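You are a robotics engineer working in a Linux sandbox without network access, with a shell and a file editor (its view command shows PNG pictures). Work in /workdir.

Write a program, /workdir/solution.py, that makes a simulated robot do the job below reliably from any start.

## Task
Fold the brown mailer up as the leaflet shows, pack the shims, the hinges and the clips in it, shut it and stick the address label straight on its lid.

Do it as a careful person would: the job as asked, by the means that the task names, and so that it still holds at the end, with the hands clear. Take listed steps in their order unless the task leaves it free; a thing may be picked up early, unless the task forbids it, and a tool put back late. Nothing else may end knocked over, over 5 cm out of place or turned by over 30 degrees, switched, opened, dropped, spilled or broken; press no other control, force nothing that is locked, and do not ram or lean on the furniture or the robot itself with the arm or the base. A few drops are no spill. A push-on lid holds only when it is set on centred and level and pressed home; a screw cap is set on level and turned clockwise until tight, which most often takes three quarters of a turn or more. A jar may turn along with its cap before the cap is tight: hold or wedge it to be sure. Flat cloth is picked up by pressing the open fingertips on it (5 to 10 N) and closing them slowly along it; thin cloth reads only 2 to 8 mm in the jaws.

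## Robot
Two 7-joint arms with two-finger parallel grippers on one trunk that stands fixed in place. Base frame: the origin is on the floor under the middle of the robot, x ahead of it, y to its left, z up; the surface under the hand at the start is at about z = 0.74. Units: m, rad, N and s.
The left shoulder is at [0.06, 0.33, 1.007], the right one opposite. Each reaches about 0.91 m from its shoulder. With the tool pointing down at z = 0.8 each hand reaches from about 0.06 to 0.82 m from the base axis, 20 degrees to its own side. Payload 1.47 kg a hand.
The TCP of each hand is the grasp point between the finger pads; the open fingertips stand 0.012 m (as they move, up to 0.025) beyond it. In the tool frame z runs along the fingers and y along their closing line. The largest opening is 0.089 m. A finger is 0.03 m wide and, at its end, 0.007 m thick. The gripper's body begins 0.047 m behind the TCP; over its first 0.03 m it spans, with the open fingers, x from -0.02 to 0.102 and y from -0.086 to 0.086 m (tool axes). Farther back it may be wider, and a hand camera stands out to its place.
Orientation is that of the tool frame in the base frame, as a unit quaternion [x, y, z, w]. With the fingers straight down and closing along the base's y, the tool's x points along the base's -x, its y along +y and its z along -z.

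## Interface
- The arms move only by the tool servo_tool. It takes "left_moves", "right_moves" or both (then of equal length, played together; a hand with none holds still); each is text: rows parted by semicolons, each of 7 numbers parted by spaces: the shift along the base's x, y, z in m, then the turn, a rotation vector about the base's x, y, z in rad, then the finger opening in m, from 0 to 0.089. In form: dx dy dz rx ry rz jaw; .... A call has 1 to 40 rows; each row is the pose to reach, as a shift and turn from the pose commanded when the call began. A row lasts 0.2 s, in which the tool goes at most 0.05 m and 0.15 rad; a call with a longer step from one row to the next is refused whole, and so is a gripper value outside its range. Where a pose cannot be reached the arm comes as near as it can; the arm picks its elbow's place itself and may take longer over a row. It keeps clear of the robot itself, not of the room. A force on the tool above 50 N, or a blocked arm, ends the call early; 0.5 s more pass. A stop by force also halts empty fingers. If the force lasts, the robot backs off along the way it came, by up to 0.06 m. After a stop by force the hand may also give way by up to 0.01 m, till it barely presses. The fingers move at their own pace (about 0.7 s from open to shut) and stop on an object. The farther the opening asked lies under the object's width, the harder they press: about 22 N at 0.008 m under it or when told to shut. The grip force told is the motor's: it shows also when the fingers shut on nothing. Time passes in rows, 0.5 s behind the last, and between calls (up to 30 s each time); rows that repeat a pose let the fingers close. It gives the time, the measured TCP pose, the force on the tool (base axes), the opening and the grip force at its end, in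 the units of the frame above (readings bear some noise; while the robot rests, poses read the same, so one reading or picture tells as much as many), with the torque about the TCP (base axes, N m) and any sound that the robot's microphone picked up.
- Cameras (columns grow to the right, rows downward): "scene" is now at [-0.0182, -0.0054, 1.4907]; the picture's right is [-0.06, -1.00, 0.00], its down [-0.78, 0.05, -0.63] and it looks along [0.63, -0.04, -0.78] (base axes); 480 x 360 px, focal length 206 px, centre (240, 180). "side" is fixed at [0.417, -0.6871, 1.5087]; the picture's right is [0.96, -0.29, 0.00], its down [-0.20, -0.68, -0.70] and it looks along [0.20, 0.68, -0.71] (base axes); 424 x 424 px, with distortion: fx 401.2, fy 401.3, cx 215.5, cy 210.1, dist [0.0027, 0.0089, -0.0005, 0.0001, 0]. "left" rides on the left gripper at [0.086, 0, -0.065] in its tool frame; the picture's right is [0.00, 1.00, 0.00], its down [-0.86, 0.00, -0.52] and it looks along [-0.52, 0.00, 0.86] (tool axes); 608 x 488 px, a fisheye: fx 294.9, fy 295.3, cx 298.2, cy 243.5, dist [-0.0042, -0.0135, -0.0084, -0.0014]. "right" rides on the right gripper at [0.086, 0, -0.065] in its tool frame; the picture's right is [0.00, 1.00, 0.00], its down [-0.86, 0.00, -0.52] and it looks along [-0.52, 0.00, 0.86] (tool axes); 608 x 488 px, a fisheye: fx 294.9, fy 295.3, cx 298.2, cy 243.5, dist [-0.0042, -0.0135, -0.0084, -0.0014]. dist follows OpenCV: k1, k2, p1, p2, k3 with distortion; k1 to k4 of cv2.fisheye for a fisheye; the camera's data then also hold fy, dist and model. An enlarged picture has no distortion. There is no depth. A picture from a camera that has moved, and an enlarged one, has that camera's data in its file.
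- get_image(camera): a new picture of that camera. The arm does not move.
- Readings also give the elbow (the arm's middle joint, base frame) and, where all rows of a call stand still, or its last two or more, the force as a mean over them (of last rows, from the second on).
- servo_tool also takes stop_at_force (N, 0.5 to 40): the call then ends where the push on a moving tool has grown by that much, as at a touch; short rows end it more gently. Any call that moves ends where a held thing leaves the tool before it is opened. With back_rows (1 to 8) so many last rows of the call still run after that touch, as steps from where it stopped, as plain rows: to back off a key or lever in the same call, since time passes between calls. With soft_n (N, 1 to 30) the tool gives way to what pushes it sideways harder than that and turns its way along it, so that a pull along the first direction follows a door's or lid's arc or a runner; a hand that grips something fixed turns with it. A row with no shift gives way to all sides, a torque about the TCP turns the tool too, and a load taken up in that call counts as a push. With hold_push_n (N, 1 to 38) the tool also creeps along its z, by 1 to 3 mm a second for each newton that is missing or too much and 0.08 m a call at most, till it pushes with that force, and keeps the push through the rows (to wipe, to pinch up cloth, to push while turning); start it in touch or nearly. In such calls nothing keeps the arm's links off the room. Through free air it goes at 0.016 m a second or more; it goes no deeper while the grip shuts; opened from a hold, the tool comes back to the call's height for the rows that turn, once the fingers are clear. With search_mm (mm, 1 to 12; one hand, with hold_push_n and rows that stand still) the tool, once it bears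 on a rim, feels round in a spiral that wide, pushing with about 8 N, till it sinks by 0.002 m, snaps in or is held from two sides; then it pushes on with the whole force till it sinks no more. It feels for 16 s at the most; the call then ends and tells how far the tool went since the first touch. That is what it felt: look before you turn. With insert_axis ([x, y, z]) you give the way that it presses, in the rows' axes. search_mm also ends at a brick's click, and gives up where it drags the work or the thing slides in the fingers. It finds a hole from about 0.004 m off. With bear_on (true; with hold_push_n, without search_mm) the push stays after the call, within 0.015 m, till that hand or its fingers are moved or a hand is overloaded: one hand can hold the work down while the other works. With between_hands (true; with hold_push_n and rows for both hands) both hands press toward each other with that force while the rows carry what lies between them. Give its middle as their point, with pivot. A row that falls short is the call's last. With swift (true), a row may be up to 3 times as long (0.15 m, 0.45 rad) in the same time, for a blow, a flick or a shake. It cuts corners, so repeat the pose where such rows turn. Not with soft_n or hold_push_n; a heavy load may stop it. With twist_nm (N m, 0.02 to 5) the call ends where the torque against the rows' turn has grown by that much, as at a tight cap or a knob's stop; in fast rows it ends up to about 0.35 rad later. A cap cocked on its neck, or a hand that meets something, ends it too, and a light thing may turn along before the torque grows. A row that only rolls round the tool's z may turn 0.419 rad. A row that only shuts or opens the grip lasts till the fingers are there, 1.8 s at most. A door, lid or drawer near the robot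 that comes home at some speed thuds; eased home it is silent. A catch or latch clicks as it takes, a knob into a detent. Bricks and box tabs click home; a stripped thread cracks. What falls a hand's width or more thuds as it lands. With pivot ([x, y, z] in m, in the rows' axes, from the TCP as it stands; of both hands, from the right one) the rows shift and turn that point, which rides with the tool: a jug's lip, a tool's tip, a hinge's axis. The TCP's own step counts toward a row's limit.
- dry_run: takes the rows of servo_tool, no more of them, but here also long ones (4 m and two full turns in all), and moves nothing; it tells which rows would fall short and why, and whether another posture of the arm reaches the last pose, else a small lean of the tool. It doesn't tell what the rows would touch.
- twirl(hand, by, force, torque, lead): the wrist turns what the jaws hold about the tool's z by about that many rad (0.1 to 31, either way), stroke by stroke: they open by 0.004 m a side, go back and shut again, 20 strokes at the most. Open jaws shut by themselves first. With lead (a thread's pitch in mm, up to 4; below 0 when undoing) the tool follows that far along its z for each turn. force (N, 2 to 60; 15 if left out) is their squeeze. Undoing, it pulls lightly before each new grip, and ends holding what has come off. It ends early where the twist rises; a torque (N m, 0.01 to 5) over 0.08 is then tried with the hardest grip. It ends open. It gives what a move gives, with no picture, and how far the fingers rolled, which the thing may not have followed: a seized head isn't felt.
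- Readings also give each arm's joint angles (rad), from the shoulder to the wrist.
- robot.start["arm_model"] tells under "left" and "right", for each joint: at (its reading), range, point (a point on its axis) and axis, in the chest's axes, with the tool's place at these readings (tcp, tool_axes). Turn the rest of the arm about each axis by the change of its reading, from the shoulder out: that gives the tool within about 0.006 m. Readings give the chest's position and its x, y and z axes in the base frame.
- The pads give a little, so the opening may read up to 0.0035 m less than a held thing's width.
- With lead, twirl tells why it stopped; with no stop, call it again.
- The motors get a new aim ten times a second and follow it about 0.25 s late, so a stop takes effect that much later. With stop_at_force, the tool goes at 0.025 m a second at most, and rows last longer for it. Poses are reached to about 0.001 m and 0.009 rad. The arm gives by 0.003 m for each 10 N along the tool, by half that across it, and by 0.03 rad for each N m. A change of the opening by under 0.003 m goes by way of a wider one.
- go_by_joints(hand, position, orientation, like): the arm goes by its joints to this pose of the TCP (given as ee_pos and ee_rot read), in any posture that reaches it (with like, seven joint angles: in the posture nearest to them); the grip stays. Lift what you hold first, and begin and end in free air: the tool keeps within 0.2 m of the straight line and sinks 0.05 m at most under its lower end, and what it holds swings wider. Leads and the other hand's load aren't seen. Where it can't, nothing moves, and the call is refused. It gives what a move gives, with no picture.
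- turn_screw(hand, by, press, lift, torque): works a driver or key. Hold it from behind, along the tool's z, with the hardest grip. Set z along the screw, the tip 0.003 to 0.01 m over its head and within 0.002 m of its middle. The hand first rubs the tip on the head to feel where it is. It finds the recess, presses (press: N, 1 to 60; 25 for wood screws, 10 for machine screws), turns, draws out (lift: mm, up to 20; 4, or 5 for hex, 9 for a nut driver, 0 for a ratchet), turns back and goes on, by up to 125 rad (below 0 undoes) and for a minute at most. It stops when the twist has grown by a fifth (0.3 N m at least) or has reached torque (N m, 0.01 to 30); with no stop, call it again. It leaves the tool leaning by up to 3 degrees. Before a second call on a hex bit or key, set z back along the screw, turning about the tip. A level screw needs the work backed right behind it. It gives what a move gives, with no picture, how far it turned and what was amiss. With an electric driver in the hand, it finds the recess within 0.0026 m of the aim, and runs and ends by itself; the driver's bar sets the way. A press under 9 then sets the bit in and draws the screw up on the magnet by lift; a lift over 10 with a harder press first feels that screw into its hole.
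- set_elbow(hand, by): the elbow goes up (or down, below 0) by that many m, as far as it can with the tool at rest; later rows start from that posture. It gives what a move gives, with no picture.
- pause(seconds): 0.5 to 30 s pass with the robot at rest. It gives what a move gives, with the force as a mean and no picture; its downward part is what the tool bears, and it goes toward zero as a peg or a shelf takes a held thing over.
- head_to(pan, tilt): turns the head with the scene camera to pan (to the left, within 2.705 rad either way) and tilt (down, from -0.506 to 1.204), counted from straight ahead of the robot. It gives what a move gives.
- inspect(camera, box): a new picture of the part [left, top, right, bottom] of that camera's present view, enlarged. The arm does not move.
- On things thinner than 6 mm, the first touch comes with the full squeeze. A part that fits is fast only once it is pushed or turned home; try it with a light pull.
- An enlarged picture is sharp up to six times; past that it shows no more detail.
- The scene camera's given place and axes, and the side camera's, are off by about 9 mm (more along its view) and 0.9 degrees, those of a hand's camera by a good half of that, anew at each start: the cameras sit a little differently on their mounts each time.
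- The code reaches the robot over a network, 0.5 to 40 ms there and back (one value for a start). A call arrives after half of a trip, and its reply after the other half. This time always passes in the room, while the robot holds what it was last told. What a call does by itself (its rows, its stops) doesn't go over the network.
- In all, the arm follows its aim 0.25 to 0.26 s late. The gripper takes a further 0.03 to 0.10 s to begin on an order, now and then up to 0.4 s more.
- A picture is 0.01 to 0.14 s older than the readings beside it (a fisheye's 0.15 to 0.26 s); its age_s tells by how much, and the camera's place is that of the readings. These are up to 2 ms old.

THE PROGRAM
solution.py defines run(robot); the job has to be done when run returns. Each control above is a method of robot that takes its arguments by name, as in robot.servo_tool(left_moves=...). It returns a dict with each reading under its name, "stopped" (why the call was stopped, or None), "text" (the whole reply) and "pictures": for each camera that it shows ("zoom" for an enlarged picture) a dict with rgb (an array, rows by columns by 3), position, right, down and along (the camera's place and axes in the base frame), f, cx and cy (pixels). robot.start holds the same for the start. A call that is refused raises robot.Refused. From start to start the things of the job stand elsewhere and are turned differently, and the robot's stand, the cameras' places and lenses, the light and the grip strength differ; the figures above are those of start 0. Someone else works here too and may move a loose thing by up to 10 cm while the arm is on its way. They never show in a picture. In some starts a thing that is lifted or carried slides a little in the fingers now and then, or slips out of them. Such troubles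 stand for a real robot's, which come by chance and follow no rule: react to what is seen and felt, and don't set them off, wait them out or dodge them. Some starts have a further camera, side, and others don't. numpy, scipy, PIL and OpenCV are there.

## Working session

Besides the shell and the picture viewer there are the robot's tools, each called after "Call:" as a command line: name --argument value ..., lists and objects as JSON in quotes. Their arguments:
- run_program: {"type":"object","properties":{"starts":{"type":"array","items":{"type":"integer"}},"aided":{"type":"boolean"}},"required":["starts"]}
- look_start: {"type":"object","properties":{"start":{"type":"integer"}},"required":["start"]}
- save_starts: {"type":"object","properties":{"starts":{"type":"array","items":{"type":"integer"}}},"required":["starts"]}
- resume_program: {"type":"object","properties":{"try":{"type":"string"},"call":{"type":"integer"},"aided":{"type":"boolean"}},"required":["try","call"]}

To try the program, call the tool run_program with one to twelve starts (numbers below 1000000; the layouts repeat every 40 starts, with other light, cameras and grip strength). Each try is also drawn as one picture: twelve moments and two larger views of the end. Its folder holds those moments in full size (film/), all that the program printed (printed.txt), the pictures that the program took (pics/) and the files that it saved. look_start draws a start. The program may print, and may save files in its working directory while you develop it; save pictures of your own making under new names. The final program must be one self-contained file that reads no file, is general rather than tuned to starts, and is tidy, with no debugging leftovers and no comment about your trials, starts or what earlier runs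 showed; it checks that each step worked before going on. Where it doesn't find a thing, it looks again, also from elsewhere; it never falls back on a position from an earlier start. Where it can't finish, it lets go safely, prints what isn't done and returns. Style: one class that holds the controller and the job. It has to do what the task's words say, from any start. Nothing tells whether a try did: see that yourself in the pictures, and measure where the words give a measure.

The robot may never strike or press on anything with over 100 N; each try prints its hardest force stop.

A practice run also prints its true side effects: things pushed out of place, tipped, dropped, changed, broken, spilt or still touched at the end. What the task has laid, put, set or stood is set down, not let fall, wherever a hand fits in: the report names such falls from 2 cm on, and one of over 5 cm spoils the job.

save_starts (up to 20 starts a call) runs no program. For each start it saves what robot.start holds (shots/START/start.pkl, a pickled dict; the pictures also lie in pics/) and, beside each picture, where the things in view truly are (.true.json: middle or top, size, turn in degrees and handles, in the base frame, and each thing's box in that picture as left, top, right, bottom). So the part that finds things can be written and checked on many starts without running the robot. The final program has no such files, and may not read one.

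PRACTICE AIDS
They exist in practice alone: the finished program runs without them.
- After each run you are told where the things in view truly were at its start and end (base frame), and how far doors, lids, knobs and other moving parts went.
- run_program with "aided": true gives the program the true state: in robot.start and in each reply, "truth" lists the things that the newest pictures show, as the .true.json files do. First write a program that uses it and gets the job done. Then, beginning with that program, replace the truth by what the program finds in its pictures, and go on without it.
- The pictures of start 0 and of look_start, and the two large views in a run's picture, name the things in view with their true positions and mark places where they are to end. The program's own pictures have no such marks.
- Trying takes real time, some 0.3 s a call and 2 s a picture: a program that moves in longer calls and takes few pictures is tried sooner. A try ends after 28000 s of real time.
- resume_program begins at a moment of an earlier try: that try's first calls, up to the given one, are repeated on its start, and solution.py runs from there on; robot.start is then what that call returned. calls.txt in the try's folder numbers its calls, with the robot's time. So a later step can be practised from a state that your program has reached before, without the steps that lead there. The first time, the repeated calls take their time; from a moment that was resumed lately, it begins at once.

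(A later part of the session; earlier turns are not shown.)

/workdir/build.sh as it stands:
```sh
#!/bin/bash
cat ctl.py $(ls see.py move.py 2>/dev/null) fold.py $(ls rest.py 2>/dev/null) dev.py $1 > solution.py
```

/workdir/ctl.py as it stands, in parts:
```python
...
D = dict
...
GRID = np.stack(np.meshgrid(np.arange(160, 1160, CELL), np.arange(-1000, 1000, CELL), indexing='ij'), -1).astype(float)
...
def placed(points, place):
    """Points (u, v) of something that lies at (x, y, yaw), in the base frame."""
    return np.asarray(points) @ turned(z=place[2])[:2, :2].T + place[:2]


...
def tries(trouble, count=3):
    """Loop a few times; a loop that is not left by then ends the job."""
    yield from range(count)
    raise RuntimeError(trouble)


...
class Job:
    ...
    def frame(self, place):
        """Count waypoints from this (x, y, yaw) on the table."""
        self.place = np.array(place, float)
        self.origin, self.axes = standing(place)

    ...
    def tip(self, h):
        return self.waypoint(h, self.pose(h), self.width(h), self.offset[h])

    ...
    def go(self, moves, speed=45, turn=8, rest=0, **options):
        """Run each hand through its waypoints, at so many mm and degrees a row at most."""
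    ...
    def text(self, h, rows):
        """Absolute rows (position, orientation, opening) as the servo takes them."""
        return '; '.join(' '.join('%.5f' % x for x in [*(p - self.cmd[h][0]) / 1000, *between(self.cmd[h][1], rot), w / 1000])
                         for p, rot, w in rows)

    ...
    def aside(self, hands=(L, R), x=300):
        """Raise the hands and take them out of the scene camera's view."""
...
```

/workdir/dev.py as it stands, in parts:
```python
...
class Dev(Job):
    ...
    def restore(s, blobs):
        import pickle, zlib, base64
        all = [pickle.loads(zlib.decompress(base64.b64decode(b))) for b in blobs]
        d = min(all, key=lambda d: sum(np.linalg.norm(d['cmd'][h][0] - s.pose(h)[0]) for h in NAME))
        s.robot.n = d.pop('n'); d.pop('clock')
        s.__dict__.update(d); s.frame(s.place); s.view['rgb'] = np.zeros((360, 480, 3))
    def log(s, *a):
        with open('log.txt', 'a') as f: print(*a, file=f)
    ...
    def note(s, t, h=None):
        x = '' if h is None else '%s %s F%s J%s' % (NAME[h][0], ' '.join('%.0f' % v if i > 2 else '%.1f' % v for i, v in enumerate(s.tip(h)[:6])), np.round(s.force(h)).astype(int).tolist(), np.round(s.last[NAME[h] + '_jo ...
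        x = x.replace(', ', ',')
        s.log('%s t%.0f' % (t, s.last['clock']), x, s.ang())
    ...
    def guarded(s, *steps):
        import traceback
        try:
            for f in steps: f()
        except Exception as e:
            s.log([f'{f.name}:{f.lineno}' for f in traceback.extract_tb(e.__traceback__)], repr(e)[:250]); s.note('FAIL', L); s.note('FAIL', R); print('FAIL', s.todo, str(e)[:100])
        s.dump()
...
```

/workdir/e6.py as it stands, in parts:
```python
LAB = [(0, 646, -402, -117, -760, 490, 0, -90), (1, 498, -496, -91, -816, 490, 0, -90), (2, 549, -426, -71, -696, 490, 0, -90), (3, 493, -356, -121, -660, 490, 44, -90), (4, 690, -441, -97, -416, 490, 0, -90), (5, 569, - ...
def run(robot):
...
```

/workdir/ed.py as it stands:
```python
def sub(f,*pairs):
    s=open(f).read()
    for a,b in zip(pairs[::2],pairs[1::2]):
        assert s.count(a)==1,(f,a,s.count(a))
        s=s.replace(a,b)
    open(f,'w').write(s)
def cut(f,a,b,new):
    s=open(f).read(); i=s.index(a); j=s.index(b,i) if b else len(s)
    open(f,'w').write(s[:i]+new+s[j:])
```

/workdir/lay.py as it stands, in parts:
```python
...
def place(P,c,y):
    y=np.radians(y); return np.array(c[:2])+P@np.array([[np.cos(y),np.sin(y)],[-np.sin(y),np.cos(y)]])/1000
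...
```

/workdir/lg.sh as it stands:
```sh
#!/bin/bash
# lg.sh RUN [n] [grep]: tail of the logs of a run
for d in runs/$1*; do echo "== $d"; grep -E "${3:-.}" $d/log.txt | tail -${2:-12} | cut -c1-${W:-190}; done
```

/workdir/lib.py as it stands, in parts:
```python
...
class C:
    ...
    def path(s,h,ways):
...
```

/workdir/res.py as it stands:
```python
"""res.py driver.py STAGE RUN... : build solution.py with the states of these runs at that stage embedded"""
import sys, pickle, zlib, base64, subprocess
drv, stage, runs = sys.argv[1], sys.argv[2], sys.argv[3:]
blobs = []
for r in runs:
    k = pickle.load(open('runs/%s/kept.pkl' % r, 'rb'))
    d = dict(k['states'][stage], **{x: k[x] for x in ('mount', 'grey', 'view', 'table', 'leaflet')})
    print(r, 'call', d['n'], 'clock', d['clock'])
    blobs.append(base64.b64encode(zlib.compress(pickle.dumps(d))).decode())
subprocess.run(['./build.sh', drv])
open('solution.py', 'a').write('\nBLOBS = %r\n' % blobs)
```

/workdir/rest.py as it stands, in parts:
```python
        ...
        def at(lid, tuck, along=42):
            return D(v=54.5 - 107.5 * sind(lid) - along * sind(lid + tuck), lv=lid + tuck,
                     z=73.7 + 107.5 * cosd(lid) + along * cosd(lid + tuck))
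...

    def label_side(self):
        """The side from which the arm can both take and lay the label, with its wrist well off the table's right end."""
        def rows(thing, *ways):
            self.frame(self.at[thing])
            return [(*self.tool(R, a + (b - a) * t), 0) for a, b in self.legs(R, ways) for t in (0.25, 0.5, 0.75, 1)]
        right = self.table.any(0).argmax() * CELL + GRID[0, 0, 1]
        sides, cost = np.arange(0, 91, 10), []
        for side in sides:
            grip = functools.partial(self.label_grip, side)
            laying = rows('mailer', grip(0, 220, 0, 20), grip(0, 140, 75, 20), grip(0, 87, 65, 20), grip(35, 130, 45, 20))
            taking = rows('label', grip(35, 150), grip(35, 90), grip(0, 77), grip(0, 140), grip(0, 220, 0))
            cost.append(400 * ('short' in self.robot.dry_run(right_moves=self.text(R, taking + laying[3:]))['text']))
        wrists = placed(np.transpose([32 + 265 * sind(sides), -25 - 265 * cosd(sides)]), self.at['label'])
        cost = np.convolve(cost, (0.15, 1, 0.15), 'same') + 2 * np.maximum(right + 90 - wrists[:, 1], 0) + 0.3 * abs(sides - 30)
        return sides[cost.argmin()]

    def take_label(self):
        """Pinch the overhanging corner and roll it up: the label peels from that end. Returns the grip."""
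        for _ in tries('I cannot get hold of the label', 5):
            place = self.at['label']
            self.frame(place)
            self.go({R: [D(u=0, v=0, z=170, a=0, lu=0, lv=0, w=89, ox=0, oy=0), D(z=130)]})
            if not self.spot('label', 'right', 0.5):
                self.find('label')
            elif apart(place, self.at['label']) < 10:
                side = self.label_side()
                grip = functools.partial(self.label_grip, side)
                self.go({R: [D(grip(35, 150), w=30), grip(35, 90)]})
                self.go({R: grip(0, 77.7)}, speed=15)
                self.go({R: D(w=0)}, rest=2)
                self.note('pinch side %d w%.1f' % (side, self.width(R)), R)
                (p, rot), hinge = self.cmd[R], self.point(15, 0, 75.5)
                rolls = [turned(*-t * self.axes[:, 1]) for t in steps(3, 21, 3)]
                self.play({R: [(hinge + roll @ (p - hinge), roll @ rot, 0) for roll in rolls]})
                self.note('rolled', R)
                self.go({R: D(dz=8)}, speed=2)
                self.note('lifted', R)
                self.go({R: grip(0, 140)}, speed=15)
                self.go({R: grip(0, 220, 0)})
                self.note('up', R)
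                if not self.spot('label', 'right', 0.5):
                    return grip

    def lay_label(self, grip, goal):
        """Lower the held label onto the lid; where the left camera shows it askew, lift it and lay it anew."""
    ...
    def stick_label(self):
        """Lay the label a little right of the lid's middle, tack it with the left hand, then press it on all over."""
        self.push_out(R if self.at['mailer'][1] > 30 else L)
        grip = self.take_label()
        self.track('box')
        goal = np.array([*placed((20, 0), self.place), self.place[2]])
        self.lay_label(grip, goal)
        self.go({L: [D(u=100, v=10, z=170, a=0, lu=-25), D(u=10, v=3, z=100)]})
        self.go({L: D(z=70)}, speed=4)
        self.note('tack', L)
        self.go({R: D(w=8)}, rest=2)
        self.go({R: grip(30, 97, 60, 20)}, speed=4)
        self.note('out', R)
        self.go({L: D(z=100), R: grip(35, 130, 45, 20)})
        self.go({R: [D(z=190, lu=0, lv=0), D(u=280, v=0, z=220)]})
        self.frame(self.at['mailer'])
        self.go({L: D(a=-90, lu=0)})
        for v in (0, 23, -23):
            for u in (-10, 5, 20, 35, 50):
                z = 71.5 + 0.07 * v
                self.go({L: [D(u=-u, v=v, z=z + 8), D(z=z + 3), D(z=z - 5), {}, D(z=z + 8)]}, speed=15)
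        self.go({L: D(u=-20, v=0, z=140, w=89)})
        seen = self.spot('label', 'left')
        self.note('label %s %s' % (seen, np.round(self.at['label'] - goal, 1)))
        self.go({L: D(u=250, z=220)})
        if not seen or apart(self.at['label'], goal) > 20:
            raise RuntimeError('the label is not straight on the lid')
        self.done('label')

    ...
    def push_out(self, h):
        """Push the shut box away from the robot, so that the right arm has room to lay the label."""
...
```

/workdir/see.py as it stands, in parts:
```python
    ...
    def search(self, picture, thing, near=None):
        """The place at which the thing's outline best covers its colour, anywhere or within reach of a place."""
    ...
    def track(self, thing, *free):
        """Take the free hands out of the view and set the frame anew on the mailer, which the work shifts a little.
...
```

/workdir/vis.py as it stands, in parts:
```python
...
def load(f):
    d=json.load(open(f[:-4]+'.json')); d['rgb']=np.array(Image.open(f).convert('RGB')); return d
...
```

View /workdir/runs/090_start66/film.png

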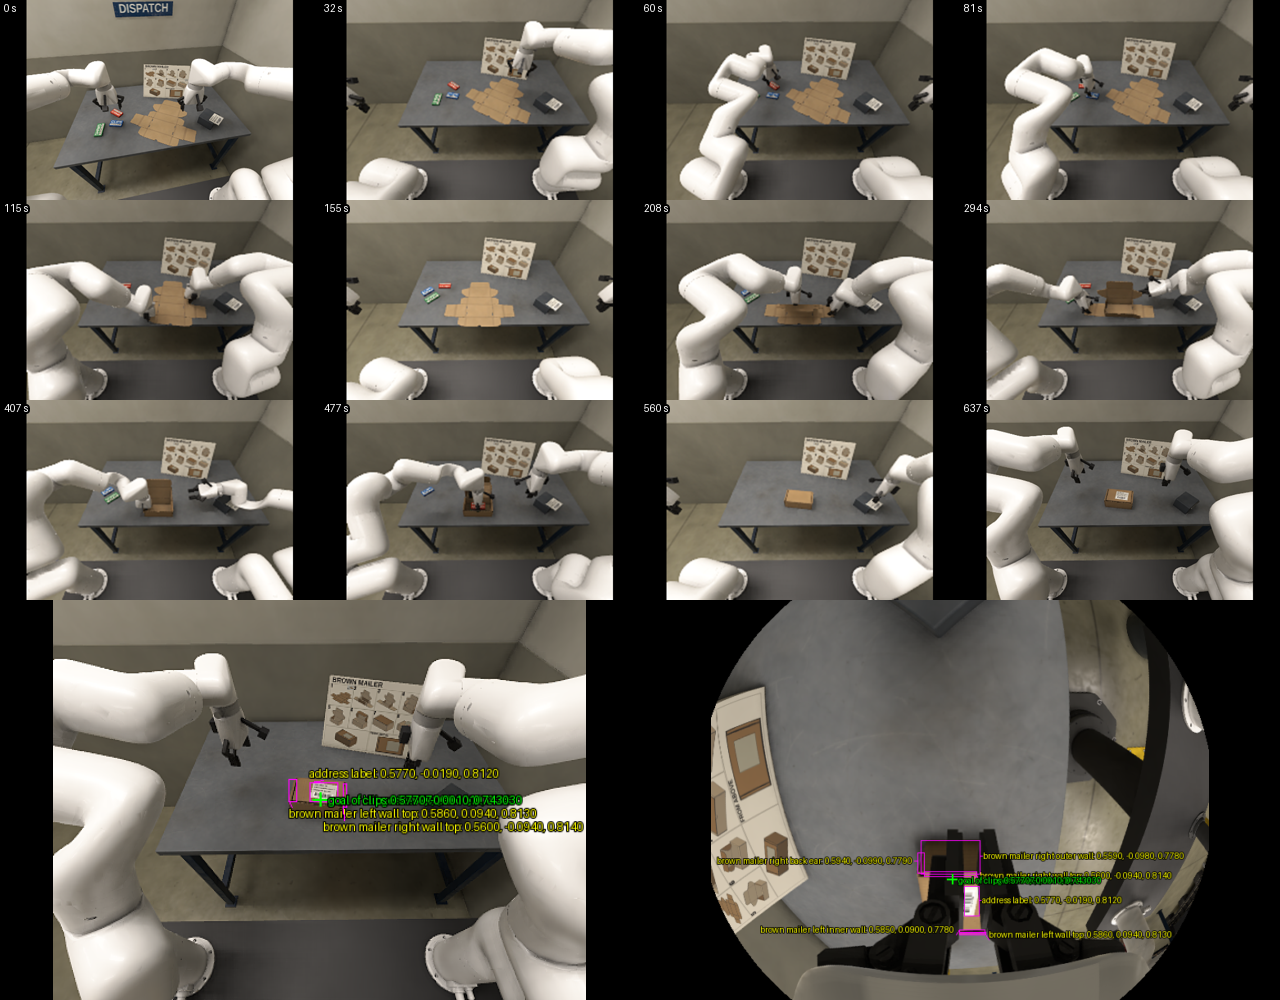

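```bash
cd /workdir && for s in 66 54 78; do grep -E '^(pinch side|over|laid|tack|out|label)' runs/090_start$s/log.txt | grep label | cut -c1-170; done; grep -h "pinch side" runs/090_*/log.txt | cut -c1-22 | tr '\n' ';'; cat e6.py; grep -h '   !' runs/090_*/log.txt | cut -c1-100 | sort | uniq -c | sort -rn | head
```

```text
pinch side 0 w0.2 t568 r 32.2 -21.1 77.6 90 -0 75 F[0,0,0] J[1.6,1.7,-1.1] b(-363,372 y-45 t0) label [1, -1, 78] y-0 t0
over t584 r 53.1 -20.1 139.3 90 -0 75 F[-1,0,0] J[0.9,-0.2,2.4] b(1,-1 y-0 t0) label [21, -2, 127] y3 t25
laid [-0.1  2.4 -0.1] t589 r 51.3 -19.8 86.7 90 0 65 F[0,0,0] J[0.9,-0.2,2.3] b(1,-1 y-0 t0) label [18, 1, 83] y-0 t11
tack t595 l 8.7 3.4 75.3 -0 -25 -0 F[0,-4,8] J[1.0,1.0,-0.3] b(1,-1 y-0 t0) label [19, 2, 82] y-1 t18
out t599 r 52.6 -49.5 97.1 90 -0 60 F[0,0,0] J[0.8,-0.1,2.3] b(1,-1 y-0 t0) label [20, -1, 75] y-4 t5
label True [ 8.1 -1.7 -2.6] t635  b(2,1 y-0 t0) label [20, 8, 72] y-3 t2
pinch side 30 w0.8 t554 r 30.0 -24.0 79.4 60 -38 66 F[1,0,7] J[0.4,0.3,-0.7] b(-395,152 y-8 t0) label [1, 1, 79] y0 t0
over t570 r 53.2 -26.2 139.2 60 -37 65 F[1,0,0] J[0.2,-1.3,2.0] b(0,-1 y0 t0) label [27, -2, 123] y3 t23
laid [ 3.  -4.6  3.1] t574 r 50.9 -20.9 87.4 60 -33 56 F[0,0,0] J[0.1,-1.1,2.0] b(0,-1 y0 t0) label [23, 4, 83] y2 t11
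tack t581 l 8.9 4.9 75.4 -0 -25 0 F[2,-4,9] J[1.0,1.0,-0.3] b(0,-1 y0 t0) label [23, 5, 83] y2 t12
out t584 r 66.2 -49.6 96.9 60 -30 52 F[0,1,1] J[0.0,-1.0,1.9] b(0,-1 y0 t0) label [24, 4, 74] y2 t4
label True [12.4 -5.9  2.9] t620  b(0,-1 y0 t0) label [24, 13, 73] y2 t2
pinch side 20 w0.3 t504 r 31.3 -20.4 78.9 70 -26 71 F[0,0,5] J[0.7,-0.2,-0.9] b(-391,77 y-9 t0) label [0, 1, 79] y0 t0
over t521 r 50.7 -21.8 139.2 70 -26 71 F[-1,0,0] J[0.5,-1.0,2.2] b(0,-1 y-1 t0) label [21, -4, 124] y3 t26
laid [-2.4 -1.  -0.7] t526 r 51.7 -21.6 87.8 70 -22 61 F[0,0,0] J[0.4,-0.9,2.2] b(0,-1 y-1 t0) label [22, 1, 85] y0 t9
tack t532 l 10.9 4.4 75.1 -0 -25 0 F[1,-2,7] J[1.0,1.0,-0.3] b(0,-1 y-1 t0) label [22, 0, 84] y0 t17
out t535 r 60.8 -50.1 96.1 70 -21 57 F[0,1,0] J[0.4,-0.8,2.1] b(0,-1 y-1 t0) label [23, -1, 74] y0 t3
label True [ 7.3 -4.1  1.5] t571  b(0,-1 y0 t0) label [23, 8, 73] y0 t2
pinch side 60 w1.0 t52;pinch side 0 w0.5 t540;pinch side 30 w0.4 t54;pinch side 30 w0.7 t54;pinch side 30 w0.8 t55;pinch side 0 w0.5 t526;pinch side 0 w0.2 t568;pinch side 30 w0.3 t56;pinch side 20 w0.3 t50;

LAB = [(0, 646, -402, -117, -760, 490, 0, -90), (1, 498, -496, -91, -816, 490, 0, -90), (2, 549, -426, -71, -696, 490, 0, -90), (3, 493, -356, -121, -660, 490, 44, -90), (4, 690, -441, -97, -416, 490, 0, -90), (5, 569, -427, -93, -724, 490, 0, -90), (6, 624, -383, -55, -684, 490, 20, -88), (7, 441, -369, -125, -16, 490, 31, -90), (8, 475, -381, -125, -712, 490, 19, -90), (9, 488, -428, -65, -684, 480, 40, -85), (10, 673, -361, -105, -120, 490, 39, -90), (11, 627, -329, -89, -1000, 480, 40, -85), (12, 374, -389, -89, -856, 480, 30, -86), (13, 392, -488, -98, -964, 490, 0, -90), (14, 431, -406, -88, -872, 480, 30, -86), (15, 381, -502, -82, -852, 490, 0, -90), (16, 445, -421, -89, -144, 490, 0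, -90), (17, 516, -319, -89, -1000, 510, 90, -80), (18, 473, -404, -70, -636, 470, 90, -79), (19, 628, -415, -99, -1000, 480, 30, -86), (20, 451, -438, -119, -732, 460, 60, -83), (21, 549, -431, -59, -684, 490, 20, -88), (22, 481, -375, -110, -916, 490, 30, -86), (23, 499, -362, -84, -1000, 490, 38, -90), (24, 523, -455, -87, -208, 490, 0, -90), (25, 581, -380, -107, -960, 490, 0, -90), (26, 494, -514, -53, -232, 490, 0, -90), (27, 426, -426, -115, -684, 490, 0, -90), (28, 527, -366, -89, -1000, 490, 34, -90), (29, 426, -371, -121, -712, 490, 30, -86), (30, 591, -350, -67, -632, 490, 50, -90), (31, 675, -265, -98, -604, 510, 90, -80), (32, 543, -395, -73, -176, 490, 5, -90), (33, 534, -422, -95, -224, 490, 0, -90), (34, 536, -357, -79, -584, 480, 50, -84), (35, 554, -652, -96, -1000, 490, -80, -90), (36, 592, -443, -118, -704, 490, 0, -90), (37, 505, -478, -93, -780, 490, 0, -90), (38, 501, -403, -89, -644, 480, 30, -86), (39, 442, -398, -60, -892, 490, 50, -84)]
def run(robot):
    s = Dev(robot); s.only = 1
    def dry(h, poses):
        p0, r0 = s.cmd[h]
        text = '; '.join(' '.join('%.5f' % x for x in [*(p - p0) / 1000, *between(r0, rot), 0.03]) for p, rot in poses)
        return s.robot.dry_run(**{NAME[h] + '_moves': text})['text']
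    s.aside()
    for i, x, y, yaw, right, *w in LAB:
        if i in (0, 4, 5, 10, 11, 19, 25, 36, 31, 3, 7, 8, 20, 22, 27, 29): continue
        s.aside((R,))
        s.at['label'] = np.array([x, y, yaw], float); s.at['mailer'] = np.array(w, float)
        s.frame(s.at['label'])
        s.go({R: [D(u=0, v=0, z=170, a=0, lu=0, lv=0, w=89, ox=0, oy=0), D(z=130)]})
        out = []
        for side in range(0, 61, 10):
            def grip(back, z, lean=75, shift=0):
                return [32 + shift + (back - 2) * sind(side), -20 - 12 * sind(side) ** 2 - back * cosd(side), z, 90 - side, -lean * sind(side), lean * cosd(side), 0, 0, 0]
            up = [32, -20, 220, 90 - side, 0, 0, 0, 0, 0]
            s.frame(s.at['label']); P = [s.tool(R, g) for g in (grip(45, 150), grip(45, 90), grip(0, 77), grip(0, 140), up)]
            s.frame(s.at['mailer']); P += [s.tool(R, g) for g in (up, grip(0, 140, 65, 20), grip(0, 87, 65, 20), grip(35, 130, 45, 20))]
            m = re.search(r'row (\d+): (.{22}).*?short by ([\d.]+) m and ([\d.]+)', dry(R, P))
            wy = placed(np.array([32 + 265 * sind(side), -25 - 265 * cosd(side)]), s.at['label'])[1] - y + 245
            out.append(('%s %s %s/%s' % m.groups() if m else '.') + ('!' if wy < 30 else '?' if wy < 70 else ' '))
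        s.log('%2d' % i, ' | '.join(out).replace('the arm would meet the', 'body').replace(' at its end', '').replace('0.', '.'), x, y, yaw)
     20    ! ['heard: click, click']  
      9    ! [] stopped in row 4 (right hand): the held thing left the tool; the comma 
      9    ! [] stopped in row 4 (left hand): the held thing left the tool; the comman 
      7    ! ['left hand out of reach, approached as far as the arm can: ro']  w 1 (row 1: joint 1 at its en
      6    ! ['right hand out of reach, approached as far as the arm can: r']  ow 1 (row 1: the arm would me
      3    ! [] stopped in row 5 (right hand): the force on the tool changed by as muc 
      3    ! [] stopped in row 4 (right hand): the force on the tool changed by as muc 
      3    ! [] stopped in row 3 (right hand): the force on the tool changed by as muc 
      3    ! [] stopped in row 2 (right hand): the force on the tool changed by as muc 
      3    ! [] stopped in row 1 (right hand): the force on the tool changed by as muc 
```

```bash
cd /workdir && python3 - <<'EOF'
s = open('e6.py').read()
lab = s[:s.index('def run')]
open('e6.py', 'w').write(lab + '''def run(robot):
    s = Dev(robot); s.only = 1
    s.aside()
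    real = s.robot.r.dry_run
    for i, x, y, yaw, right, *w in LAB:
        s.aside((R,))
        s.at['label'] = np.array([x, y, yaw], float); s.at['mailer'] = np.array([572, w[1], w[2] - 5], float)
        right = y - 270
        s.table = np.uint8(GRID[..., 1] > right)
        s.frame(s.at['label'])
        s.go({R: [D(u=0, v=0, z=170, a=0, lu=0, lv=0, w=89, ox=0, oy=0), D(z=130)]})
        out = []
        def dry(**a):
            r = real(**a)
            m = re.search(r'row (\\d+): (.{22}).*?short by ([\\d.]+) m and ([\\d.]+)', r['text'])
            out.append(m.group(1) + m.group(2).replace('the arm would meet the', 'b').replace(' at its end', '').replace('joint ', 'J')[:2] if m else '.')
            return r
        s.robot.dry_run = dry
        side = s.label_side()
        s.log('%2d' % i, ' '.join('%4s' % o for o in out), '->', side, x, y, yaw)
''')
EOF
./build.sh e6.py; python3 - <<'EOF'
import pickle
k = pickle.load(open('/workdir/runs/090_start78/kept.pkl','rb'))
for t in k['kept'][-1]['truth'] or []:
    if 'label' in t['name']: print(t)
print(k['states']['stick_label']['n'])
EOF
tail -5 runs/090_start78/printed.txt; grep -B3 -A1 "left hand out of" runs/090_*/log.txt | cut -c1-150 | head -12
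```

```text
{'name': 'address label', 'centre': [0.576, -0.034, 0.813], 'size': [0.09, 0.07, 0.0], 'yaw': -97.0, 'tilt': 2, 'foot_top_z': [0.811, 0.814]}
307
runs/090_start54/log.txt-press t158 r 0.6 108.3 2.5 0 0 1 F[6,3,27] J[0.0,0.8,0.5] b(-0,1 y0 t0)
runs/090_start54/log.txt-touch t164 l -22.7 -126.5 0.2 -176 0 0 F[0,-3,0] J[0.5,0.6,-2.6] b(-0,1 y0 t0)
runs/090_start54/log.txt-lift 4.8 t167 l -22.5 -126.2 11.0 -176 -12 -1 F[-1,-5,0] J[0.8,0.4,-2.9] b(-0,2 y0 t3) B=3
runs/090_start54/log.txt:   ! ['left hand out of reach, approached as far as the arm can: ro']  w 13 (row 13: the arm would meet the other arm; short 
runs/090_start54/log.txt-swung 0.00 t171 l -22.1 -10.7 162.0 -181 -25 13 F[-1,-2,1] J[0.6,0.4,-3.0] b(-0,23 y0 t51) B=51 F=45
--
runs/090_start75/log.txt-press t160 r 0.5 108.6 2.8 -0 -0 1 F[-1,4,26] J[0.1,0.7,0.4] b(1,-0 y-0 t0)
runs/090_start75/log.txt-touch t165 l -22.1 -127.9 0.1 -176 0 -0 F[1,-4,3] J[0.3,0.6,-2.3] b(1,-0 y-0 t0)
runs/090_start75/log.txt-lift 6.1 t168 l -22.2 -127.7 9.6 -176 -12 -1 F[0,-6,0] J[0.6,0.4,-2.6] b(1,-0 y-0 t3)
runs/090_start75/log.txt:   ! ['left hand out of reach, approached as far as the arm can: ro']  w 13 (row 13: the arm would meet the other arm; short 
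runs/090_start75/log.txt-swung 0.00 t172 l -21.8 -13.2 160.8 -181 -25 13 F[0,-2,2] J[0.5,0.4,-2.8] b(-0,18 y-0 t48) B=48 F=52
--
```

Call:
run_program --starts '[0]' --aided true

```text
start 0: the program ran to its end; ended at 239 s after 521 calls; force stops 0; side effects: none; picture: runs/091_start0/film.png
truly, at the start (base frame, m): brown mailer middle [0.518, -0.03, 0.741], turned -86.0 degrees; shims middle [0.638, 0.327, 0.748], turned 102.0 degrees; brown mailer inside top [0.522, -0.029, 0.743], turned -86.0 degrees; hinges middle [0.754, 0.154, 0.748], turned -61.0 degrees; clips middle [0.505, 0.257, 0.748], turned -161.0 degrees; address label middle [0.646, -0.402, 0.815], turned -117.0 degrees; brown mailer left inner wall middle [0.501, 0.182, 0.741], turned to 0.0 degrees (shut 90.0, open 0.0); brown mailer left wall top middle [0.504, 0.144, 0.741], turned to 0.0 degrees (shut 90.0, open 0.0); brown mailer left outer wall middle [0.507, 0.104, 0.741], turned to -0.0 degrees (shut 90.0, open 0.0); brown mailer left front ear middle [0.419, 0.083, 0.741], turned to -0.0 degrees (shut 90.0, open 0.0); brown mailer right front ear middle [0.437, -0.156, 0.741], turned to -0.0 degrees (shut 90.0, open 0.0); brown mailer left back ear middle [0.598, 0.096, 0.741], turned to 0.0 degrees (shut 90.0, open 0.0); brown mailer right outer wall middle [0.528, -0.164, 0.741], turned to -0.0 degrees (shut 90.0, open 0.0); brown mailer right wall top middle [0.531, -0.203, 0.741], turned to 0.0 degrees (shut 90.0, open 0.0); brown mailer front wall middle [0.427, -0.037, 0.741], turned to 0.0 degrees (shut 90.0, open 0.0); brown mailer right inner wall middle [0.534, -0.242, 0.741], turned to 0.0 degrees (shut 90.0, open 0.0)
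truly, at the end (base frame, m): brown mailer middle [0.518, -0.03, 0.741], turned -86.0 degrees; shims middle [0.638, 0.327, 0.748], turned 102.0 degrees; brown mailer inside top [0.522, -0.029, 0.743], turned -86.0 degrees; hinges middle [0.754, 0.154, 0.748], turned -61.0 degrees; clips middle [0.505, 0.257, 0.748], turned -161.0 degrees; address label middle [0.646, -0.402, 0.815], turned -117.0 degrees; brown mailer right inner wall middle [0.534, -0.242, 0.741], turned to 0.0 degrees (shut 90.0, open 0.0); brown mailer right wall top middle [0.531, -0.203, 0.741], turned to 0.0 degrees (shut 90.0, open 0.0); label feeder middle [0.689, -0.424, 0.777], turned -117.0 degrees; brown mailer right front ear middle [0.437, -0.156, 0.741], turned to -0.0 degrees (shut 90.0, open 0.0); brown mailer right outer wall middle [0.528, -0.164, 0.741], turned to -0.0 degrees (shut 90.0, open 0.0); brown mailer right back ear middle [0.617, -0.142, 0.741], turned to 0.0 degrees (shut 90.0, open 0.0); brown mailer front wall middle [0.427, -0.037, 0.741], turned to 0.0 degrees (shut 90.0, open 0.0); brown mailer right lid wing middle [0.707, -0.129, 0.741], turned to 0.0 degrees (shut 90.0, open 0.0); brown mailer back wall middle [0.609, -0.023, 0.741], turned to -0.0 degrees (shut 90.0, open 0.0)
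truly, parts that move: brown mailer left inner wall turns from 90 (shut) to 0 (open) degrees: 0 at the start, 0 to 0 on the way, 0 at the end; brown mailer left wall top turns from 90 (shut) to 0 (open) degrees: 0 at the start, 0 to 0 on the way, 0 at the end; brown mailer left outer wall turns from 90 (shut) to 0 (open) degrees: -0 at the start, -0 to -0 on the way, -0 at the end; brown mailer left front ear turns from 90 (shut) to 0 (open) degrees: -0 at the start, -0 to -0 on the way, -0 at the end; brown mailer right front ear turns from 90 (shut) to 0 (open) degrees: -0 at the start, -0 to -0 on the way, -0 at the end; brown mailer left back ear turns from 90 (shut) to 0 (open) degrees: 0 at the start, 0 to 0 on the way, 0 at the end; brown mailer right outer wall turns from 90 (shut) to 0 (open) degrees: -0 at the start, -0 to -0 on the way, -0 at the end; brown mailer right wall top turns from 90 (shut) to 0 (open) degrees: 0 at the start, 0 to 0 on the way, 0 at the end
```

```bash
cd /workdir && cat runs/091*/log.txt | cut -c1-100
```

```text
 0    .    .    .    .    .    .    .    .    .    . -> 30 646 -402 -117
 1    .    .    .    .    .    .    .    .    .    . -> 30 498 -496 -91
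 2    .    .    .    .    .    .    .    .    .  8th -> 10 549 -426 -71
 3    .   5b   4b 24J1 21J1    .    .    .    .    . -> 60 493 -356 -121
 4    .    .    .    .    .    .    .    .    .    . -> 30 690 -441 -97
 5    .    .    .    .    .    .    .    .    .    . -> 30 569 -427 -93
 6    .    .    .    .    .    .    .  4th  3th  3th -> 0 624 -383 -55
 7  4J4  4J4   4b   4b   4b    .    .    .    .    . -> 60 441 -369 -125
 8  4J4  4J4  4J4   4b    .    .    .    .    .    . -> 50 475 -381 -125
 9    .    .    .    .    .    .    .    .    .    . -> 0 488 -428 -65
10    .    .    .    .    .    .    .    .    .    . -> 30 673 -361 -105
11 24J7    .    .    .    .    .    .    .    .    . -> 30 627 -329 -89
12  3J4   3b    .    .    .    .    .    .    .    . -> 30 374 -389 -89
13 24J1    .    .    .    .    .    .    .    .    . -> 30 392 -488 -98
14 24J1    .    .    .    .    .    .    .    .    . -> 30 431 -406 -88
15    .    .    .    .    .    .    .    .    .    . -> 20 381 -502 -82
16 24J1    .    .    .    .    .    .    .    .    . -> 30 445 -421 -89
17 24J1    .    .    .    .    .    .    .    .    . -> 30 516 -319 -89
18    .    .    .    .    .    .    .    .    .    . -> 10 473 -404 -70
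19 24J7    .    .    .    .    .    .    .    .    . -> 30 628 -415 -99
20  4J4  4J4   5b    .    .    .    .    .    .    . -> 40 451 -438 -119
21    .    .    .    .    .    .    .    .  4th  4th -> 0 549 -431 -59
22  4J4  4J5   9b    .    .    .    .    .    .    . -> 40 481 -375 -110
23    .    .    .    .    .    .    .    .    .    . -> 20 499 -362 -84
24    .    .    .    .    .    .    .    .    .    . -> 30 523 -455 -87
25 24J7 21J1    .    .    .    .    .    .    .    . -> 30 581 -380 -107
26    .    .    .    .    .    .    .  4th  4th  3th -> 0 494 -514 -53
27  4J4   4b   4b    .    .    .    .    .    .    . -> 40 426 -426 -115
28    .    .    .    .    .    .    .    .    .    . -> 30 527 -366 -89
29  3J4  3J4   3b   3b    .  4J4    .    .    .    . -> 70 426 -371 -121
30    .    .    .    .    .    .    .    .    .  5th -> 0 591 -350 -67
31    .    .    .    .    .    .    .    .    .    . -> 30 675 -265 -98
32    .    .    .    .    .    .    .    .    .    . -> 10 543 -395 -73
33    .    .    .    .    .    .    .    .    .    . -> 30 534 -422 -95
34    .    .    .    .    .    .    .    .    .    . -> 20 536 -357 -79
35    .    .    .    .    .    .    .    .  4th  3th -> 30 554 -652 -96
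36    . 18th    .    .    .    .    .    .    .    . -> 30 592 -443 -118
37    .    .    .    .    .    .    .    .    .    . -> 30 505 -478 -93
38    .    .    .    .    .    .    .    .    .    . -> 30 501 -403 -89
39    .    .    .    .    .    .    .    .    .    . -> 0 442 -398 -60
```

```bash
cd /workdir && cat > tmp/p91.py <<'EOF'
import sys; sys.path.insert(0, '.')
from ed import *
sub('rest.py',
'def label_side(self):', 'def label_side(self, failed):',
"cost.append(400 * ('short' in self.robot.dry_run(right_moves=self.text(R, taking + laying[3:]))['text']))",
"cost.append(400 * (side in failed or 'short' in self.robot.dry_run(right_moves=self.text(R, taking + laying[3:]))['text']))",
"        wrists = placed(", "        self.note('sides %s' % [int(c > 0) for c in cost])\n        wrists = placed(",
"""        for _ in tries('I cannot get hold of the label', 5):
""", """        failed = []
        for _ in tries('I cannot get hold of the label', 8):
""",
"""                side = self.label_side()
                grip = functools.partial(self.label_grip, side)
                self.go({R: [D(grip(35, 150), w=30), grip(35, 90)]})
""", """                side = self.label_side(failed)
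                grip = functools.partial(self.label_grip, side)
                try:
                    self.go({R: [D(grip(35, 150), w=30), grip(35, 90)]})
                except RuntimeError:
                    failed.append(side)
                    self.aside((R,))
                    continue
""",
"""D(z=z - 5), {}, D(z=z + 8)]}, speed=15)
""", """D(z=z - 5), {}, D(z=z + 8)]}, speed=15)
                self.note('dab')
""")
s = open('e6.py').read()
lab = s[:s.index('def run')]
open('e6.py', 'w').write(lab + '''def run(robot):
    s = Dev(robot); s.only = 1
    if 'scene' not in robot.start.get('pictures', {}):
        s.restore(BLOBS); return s.guarded(s.stick_label)
    s.aside()
    s.note = lambda t, h=None: s.log('  ', t) if t[:4] in ('side', 'pinc') else None
    s.heard = lambda why, short: s.log('   !', why[:60], short[62:150]) if why or short else None
    for i, x, y, yaw, right, *w in LAB:
        if x > 560: continue
        s.aside((R,))
        s.at['label'] = np.array([x + 1, y, yaw], float); s.at['mailer'] = np.array([572, w[1], w[2] - 5], float)
        s.table = np.uint8(GRID[..., 1] > y - (330 if yaw < -100 else 270))
        s.spot = lambda *a: s.tip(R)[2] < 180
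        s.log('%2d' % i, x, y, yaw)
        try:
            grip = s.take_label()
            s.frame(s.at['mailer'])
            s.go({R: grip(0, 220, 0, 20)}); s.go({R: grip(0, 140, shift=20)})
            s.go({R: [grip(0, 100, shift=20), grip(0, 92, 70, 20), grip(0, 87, 65, 20)]}, speed=15, turn=3)
            s.go({R: [grip(30, 97, 60, 20), grip(35, 130, 45, 20)]})
            s.go({R: [D(z=190, lu=0, lv=0), D(u=280, v=0, z=220)]})
        except Exception as e: s.log('   FAIL', e, s.tip(R).round())
''')
EOF
python3 tmp/p91.py && python3 res.py e6.py stick_label 090_start78
```

```text
090_start78 call 307 clock 478.2
```

Call:
run_program --starts '[0]' --aided true

```text
start 0: the program ran to its end; ended at 959 s after 747 calls; force stops 0; side effects: none; picture: runs/092_start0/film.png
truly, at the start (base frame, m): brown mailer middle [0.518, -0.03, 0.741], turned -86.0 degrees; shims middle [0.638, 0.327, 0.748], turned 102.0 degrees; brown mailer inside top [0.522, -0.029, 0.743], turned -86.0 degrees; hinges middle [0.754, 0.154, 0.748], turned -61.0 degrees; clips middle [0.505, 0.257, 0.748], turned -161.0 degrees; address label middle [0.646, -0.402, 0.815], turned -117.0 degrees; brown mailer left inner wall middle [0.501, 0.182, 0.741], turned to 0.0 degrees (shut 90.0, open 0.0); brown mailer left wall top middle [0.504, 0.144, 0.741], turned to 0.0 degrees (shut 90.0, open 0.0); brown mailer left outer wall middle [0.507, 0.104, 0.741], turned to -0.0 degrees (shut 90.0, open 0.0); brown mailer left front ear middle [0.419, 0.083, 0.741], turned to -0.0 degrees (shut 90.0, open 0.0); brown mailer right front ear middle [0.437, -0.156, 0.741], turned to -0.0 degrees (shut 90.0, open 0.0); brown mailer left back ear middle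 [0.598, 0.096, 0.741], turned to 0.0 degrees (shut 90.0, open 0.0); brown mailer right outer wall middle [0.528, -0.164, 0.741], turned to -0.0 degrees (shut 90.0, open 0.0); brown mailer right wall top middle [0.531, -0.203, 0.741], turned to 0.0 degrees (shut 90.0, open 0.0); brown mailer front wall middle [0.427, -0.037, 0.741], turned to 0.0 degrees (shut 90.0, open 0.0); brown mailer right inner wall middle [0.534, -0.242, 0.741], turned to 0.0 degrees (shut 90.0, open 0.0)
truly, at the end (base frame, m): brown mailer middle [0.518, -0.03, 0.741], turned -86.0 degrees; shims middle [0.638, 0.327, 0.748], turned 102.0 degrees; brown mailer inside top [0.522, -0.029, 0.743], turned -86.0 degrees; hinges middle [0.754, 0.154, 0.748], turned -61.0 degrees; clips middle [0.505, 0.257, 0.748], turned -161.0 degrees; address label middle [0.646, -0.402, 0.815], turned -117.0 degrees; brown mailer right inner wall middle [0.534, -0.242, 0.741], turned to 0.0 degrees (shut 90.0, open 0.0); brown mailer right wall top middle [0.531, -0.203, 0.741], turned to 0.0 degrees (shut 90.0, open 0.0); brown mailer right outer wall middle [0.528, -0.164, 0.741], turned to -0.0 degrees (shut 90.0, open 0.0); brown mailer right back ear middle [0.617, -0.142, 0.741], turned to 0.0 degrees (shut 90.0, open 0.0); brown mailer right front ear middle [0.437, -0.156, 0.741], turned to -0.0 degrees (shut 90.0, open 0.0); brown mailer right lid wing middle [0.707, -0.129, 0.741], turned to 0.0 degrees (shut 90.0, open 0.0); label feeder middle [0.689, -0.424, 0.777], turned -117.0 degrees; brown mailer back wall middle [0.609, -0.023, 0.741], turned to -0.0 degrees (shut 90.0, open 0.0); brown mailer front wall middle [0.427, -0.037, 0.741], turned to 0.0 degrees (shut 90.0, open 0.0); brown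 mailer lid middle [0.699, -0.016, 0.741], turned to -0.0 degrees (shut 90.0, open 0.0)
truly, parts that move: brown mailer left inner wall turns from 90 (shut) to 0 (open) degrees: 0 at the start, 0 to 0 on the way, 0 at the end; brown mailer left wall top turns from 90 (shut) to 0 (open) degrees: 0 at the start, 0 to 0 on the way, 0 at the end; brown mailer left outer wall turns from 90 (shut) to 0 (open) degrees: -0 at the start, -0 to -0 on the way, -0 at the end; brown mailer left front ear turns from 90 (shut) to 0 (open) degrees: -0 at the start, -0 to -0 on the way, -0 at the end; brown mailer right front ear turns from 90 (shut) to 0 (open) degrees: -0 at the start, -0 to -0 on the way, -0 at the end; brown mailer left back ear turns from 90 (shut) to 0 (open) degrees: 0 at the start, 0 to 0 on the way, 0 at the end; brown mailer right outer wall turns from 90 (shut) to 0 (open) degrees: -0 at the start, -0 to -0 on the way, -0 at the end; brown mailer right wall top turns from 90 (shut) to 0 (open) degrees: 0 at the start, 0 to 0 on the way, 0 at the end
```

Call:
resume_program --try "090_start78" --call 307 --aided true

```text
start 78: the program ran to its end; ended at 572 s after 65 calls; force stops 0; side effects: none; picture: runs/093_start78/film.png
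truly, at the start (base frame, m): brown mailer middle [0.526, -0.04, 0.741], turned -42.0 degrees; shims middle [0.52, 0.428, 0.748], turned -48.0 degrees; brown mailer inside top [0.529, -0.037, 0.743], turned -42.0 degrees; hinges middle [0.808, 0.237, 0.748], turned 78.0 degrees; clips middle [0.707, 0.327, 0.748], turned -107.0 degrees; address label middle [0.501, -0.403, 0.815], turned -89.0 degrees; brown mailer front wall middle [0.465, -0.108, 0.741], turned to 0.0 degrees (shut 90.0, open 0.0); brown mailer left front ear middle [0.377, -0.027, 0.741], turned to -0.0 degrees (shut 90.0, open 0.0); brown mailer right front ear middle [0.555, -0.187, 0.741], turned to -0.0 degrees (shut 90.0, open 0.0); brown mailer left outer wall middle [0.426, 0.05, 0.741], turned to -0.0 degrees (shut 90.0, open 0.0); brown mailer right outer wall middle [0.626, -0.13, 0.741], turned to -0.0 degrees (shut 90.0, open 0.0); brown mailer left wall top middle [0.397, 0.076, 0.741], turned to -0.0 degrees (shut 90.0, open 0.0); brown mailer back wall middle [0.587, 0.028, 0.741], turned to -0.0 degrees (shut 90.0, open 0.0); brown mailer right wall top middle [0.655, -0.157, 0.741], turned to 0.0 degrees (shut 90.0, open 0.0); brown mailer left inner wall middle [0.368, 0.102, 0.741], turned to -0.0 degrees (shut 90.0, open 0.0); brown mailer left back ear middle [0.497, 0.107, 0.741], turned to 0.0 degrees (shut 90.0, open 0.0)
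truly, at the end (base frame, m): brown mailer middle [0.57, -0.011, 0.741], turned -98.0 degrees; shims middle [0.575, -0.013, 0.751], turned -97.0 degrees; brown mailer inside top [0.574, -0.011, 0.743], turned -98.0 degrees; hinges middle [0.574, -0.015, 0.767], turned 83.0 degrees; clips middle [0.572, -0.016, 0.783], turned -97.0 degrees; address label middle [0.575, -0.036, 0.813], turned -96.0 degrees; brown mailer left wall top middle [0.583, 0.084, 0.814], turned to 89.6 degrees (shut 90.0, open 0.0); label feeder middle [0.549, -0.402, 0.777], turned -89.0 degrees; brown mailer left outer wall middle [0.583, 0.087, 0.778], turned to 89.6 degrees (shut 90.0, open 0.0); brown mailer left lid wing middle [0.593, 0.074, 0.784], turned to 89.2 degrees (shut 90.0, open 0.0); brown mailer left back ear middle [0.617, 0.079, 0.779], turned to 89.5 degrees (shut 90.0, open 0.0); brown mailer left inner wall middle [0.582, 0.08, 0.778], turned to 89.8 degrees (shut 90.0, open 0.0); brown mailer right wall top middle [0.557, -0.105, 0.814], turned to 86.0 degrees (shut 90.0, open 0.0); brown mailer left front ear middle [0.552, 0.088, 0.777], turned to 89.5 degrees (shut 90.0, open 0.0); brown mailer right outer wall middle [0.557, -0.108, 0.778], turned to 89.6 degrees (shut 90.0, open 0.0); brown mailer right lid wing middle [0.569, -0.099, 0.784], turned to 89.2 degrees (shut 90.0, open 0.0)
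truly, parts that move: brown mailer front wall turns from 90 (shut) to 0 (open) degrees: 0 at the start, -0.1 to 149.8 on the way, 88.9 at the end; brown mailer left front ear turns from 90 (shut) to 0 (open) degrees: -0 at the start, -11.8 to 172 on the way, 89.5 at the end; brown mailer right front ear turns from 90 (shut) to 0 (open) degrees: -0 at the start, -27.8 to 172 on the way, 89.5 at the end; brown mailer left outer wall turns from 90 (shut) to 0 (open) degrees: -0 at the start, -0 to 90.3 on the way, 89.6 at the end; brown mailer right outer wall turns from 90 (shut) to 0 (open) degrees: -0 at the start, -0.1 to 90.3 on the way, 89.6 at the end; brown mailer left wall top turns from 90 (shut) to 0 (open) degrees: -0 at the start, -0.4 to 97.9 on the way, 89.6 at the end; brown mailer back wall turns from 90 (shut) to 0 (open) degrees: -0 at the start, -0 to 150 on the way, 83.8 at the end; brown mailer right wall top turns from 90 (shut) to 0 (open) degrees: 0 at the start, -0.6 to 97.8 on the way, 86 at the end
```

```bash
cd /workdir; cat runs/092*/log.txt | uniq -w 12 | tr -d ',' | cut -c1-110 | tr '\n' '|' | sed -E 's/\|([ 0-9][0-9] [0-9])/\n\1/g; s/ +/ /g; s/pinch side/->/g'; echo; ./lg.sh 093 24 '^(laid|tack|out|dab|label)' | sed -E 's/ t[0-9]+ / /' | cut -c1-120
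```

```text
 1 498 -496 -91| sides [0 0 0 0 0 0 0 0 0 0]| -> 30 w0.0
 2 549 -426 -71| sides [0 0 0 0 0 0 0 0 0 1]| -> 10 w0.0
 3 493 -356 -121| sides [0 1 1 1 1 0 0 0 0 0]| -> 60 w0.1
 7 441 -369 -125| sides [1 1 1 1 1 0 0 0 0 0]| -> 60 w0.2
 8 475 -381 -125| sides [1 1 1 1 0 0 0 0 0 0]| ! 9 (row 9: the arm would meet the robot's body; short by 0.009 m and 0.122 rad)| ! 1 (row 1: the arm would meet the robot's body; short by 0.008 m and 0.122 rad)| sides [1 1 1 1 0 1 0 0 0 0]| -> 70 w0.1
 9 488 -428 -65| sides [0 0 0 0 0 0 0 0 0 0]| -> 0 w0.0
12 374 -389 -89| sides [1 1 0 0 0 0 0 0 0 0]| -> 30 w0.0
13 392 -488 -98| sides [1 0 0 0 0 0 0 0 0 0]| -> 30 w0.0
14 431 -406 -88| sides [1 0 0 0 0 0 0 0 0 0]| -> 30 w0.2
15 381 -502 -82| sides [0 0 0 0 0 0 0 0 0 0]| -> 20 w0.0
16 445 -421 -89| sides [1 0 0 0 0 0 0 0 0 0]| -> 30 w0.1
17 516 -319 -89| sides [1 0 0 0 0 0 0 0 0 0]| -> 30 w0.0| ! 6 (row 6: joint 1 6 at its end (1 is at the shoulder); short by 0.041 m and 0.0 rad)| ! 1 (row 1: joint 1 6 at its end (1 is at the shoulder); short by 0.038 m and 0.017 rad)| FAIL the arm does not get where it should [206. -65. 218. 62. -1. 1. 0. 0. 0.]| ! 2 (row 2: joint 1 6 at its end (1 is at the shoulder); short by 0.007 m and 0.0 rad)
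18 473 -404 -70| sides [0 0 0 0 0 0 0 0 0 0]| -> 10 w0.1
20 451 -438 -119| sides [1 1 1 0 0 0 0 0 0 0]| -> 40 w0.2
21 549 -431 -59| sides [0 0 0 0 0 0 0 0 1 1]| -> 0 w0.0
22 481 -375 -110| sides [1 1 1 0 0 0 0 0 0 0]| -> 40 w0.0
23 499 -362 -84| sides [0 0 0 0 0 0 0 0 0 0]| -> 20 w0.1
24 523 -455 -87| sides [0 0 0 0 0 0 0 0 0 0]| -> 30 w0.0
26 494 -514 -53| sides [0 0 0 0 0 0 0 1 1 1]| -> 0 w0.0
27 426 -426 -115| sides [1 1 1 0 0 0 0 0 0 0]| -> 40 w0.1
28 527 -366 -89| sides [0 0 0 0 0 0 0 0 0 0]| -> 30 w0.1
29 426 -371 -121| sides [1 1 1 1 0 1 0 0 0 0]| -> 70 w0.0
32 543 -395 -73| sides [0 0 0 0 0 0 0 0 0 0]| -> 10 w0.0
33 534 -422 -95| sides [0 0 0 0 0 0 0 0 0 0]| -> 30 w0.0
34 536 -357 -79| sides [0 0 0 0 0 0 0 0 0 0]| -> 20 w0.0
35 554 -652 -96| sides [0 0 0 0 0 0 0 0 1 1]| -> 30 w0.0
37 505 -478 -93| sides [0 0 0 0 0 0 0 0 0 0]| -> 30 w0.3
38 501 -403 -89| sides [0 0 0 0 0 0 0 0 0 0]| -> 30 w0.0
39 442 -398 -60| sides [0 0 0 0 0 0 0 0 0 0]| -> 0 w0.0|
== runs/093_start78
laid [-3.1 -2.6  0.1] r 53.3 -22.0 86.4 70 -22 61 F[0,0,0] J[0.3,-0.9,2.2] b(-1,-1 y-0 t0) label [24, 0, 84] y1 t8
tack l 10.4 5.1 75.2 -0 -25 1 F[0,-3,8] J[1.0,1.0,-0.3] b(-1,-1 y-0 t0) label [24, -1, 83] y1 t15
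out r 61.4 -49.3 97.4 70 -21 56 F[0,1,0] J[0.3,-0.8,2.1] b(-1,-1 y-0 t0) label [24, -2, 74] y1 t4
dab  b(-1,-1 y-0 t0) label [24, -1, 73] y1 t2
dab  b(0,-1 y-0 t0) label [24, -1, 73] y1 t2
dab  b(0,-1 y-0 t0) label [24, -1, 73] y1 t2
dab  b(0,-1 y-0 t0) label [24, 0, 73] y1 t2
dab  b(0,-1 y-0 t0) label [24, 1, 73] y2 t2
dab  b(0,-1 y-0 t0) label [24, 1, 73] y2 t2
dab  b(0,-1 y-0 t0) label [24, 1, 73] y2 t2
dab  b(0,-1 y-0 t0) label [24, 2, 73] y2 t2
dab  b(0,-1 y-0 t0) label [24, 3, 73] y2 t2
dab  b(0,-1 y-0 t0) label [24, 3, 73] y2 t2
dab  b(0,-1 y-0 t0) label [24, 5, 73] y2 t2
dab  b(0,-1 y-0 t0) label [24, 6, 73] y2 t2
dab  b(0,-1 y-0 t0) label [24, 6, 73] y2 t2
dab  b(0,-1 y-0 t0) label [24, 7, 73] y2 t2
dab  b(0,-1 y-0 t0) label [25, 7, 73] y2 t2
label True [ 6.1 -5.   1.7]  b(0,-1 y-0 t0) label [25, 7, 73] y2 t2
```

```bash
cd /workdir; cat > e8.py <<'EOF'

def run(robot):
    s = Dev(robot); s.only = 1; s.restore(BLOBS)
    def f():
        s.push_out(L); grip = s.take_label(); s.track('box')
        s.lay_label(grip, np.array([*placed((20, 0), s.place), s.place[2]]))
        s.go({R: D(dv=-4)}, speed=2, rest=2); s.note('T pull untacked', R)
        s.go({R: D(dv=4)}, speed=2, rest=2); s.note('T back', R)
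        s.go({L: [D(u=100, v=10, z=170, a=0, lu=-25), D(u=10, v=3, z=100)]})
        s.go({L: D(z=70)}, speed=4); s.note('T tack', L)
        s.go({L: D(z=100)}); s.note('T off', R)
        for k in range(3):
            s.go({R: D(dv=-4)}, speed=2, rest=2); s.note('T pull', R)
        for k in range(3):
            s.go({R: D(dz=5)}, speed=2, rest=2); s.note('T lift', R)
    s.guarded(f)
EOF
python3 res.py e8.py stick_label 090_start78
```

```text
090_start78 call 307 clock 478.2
```

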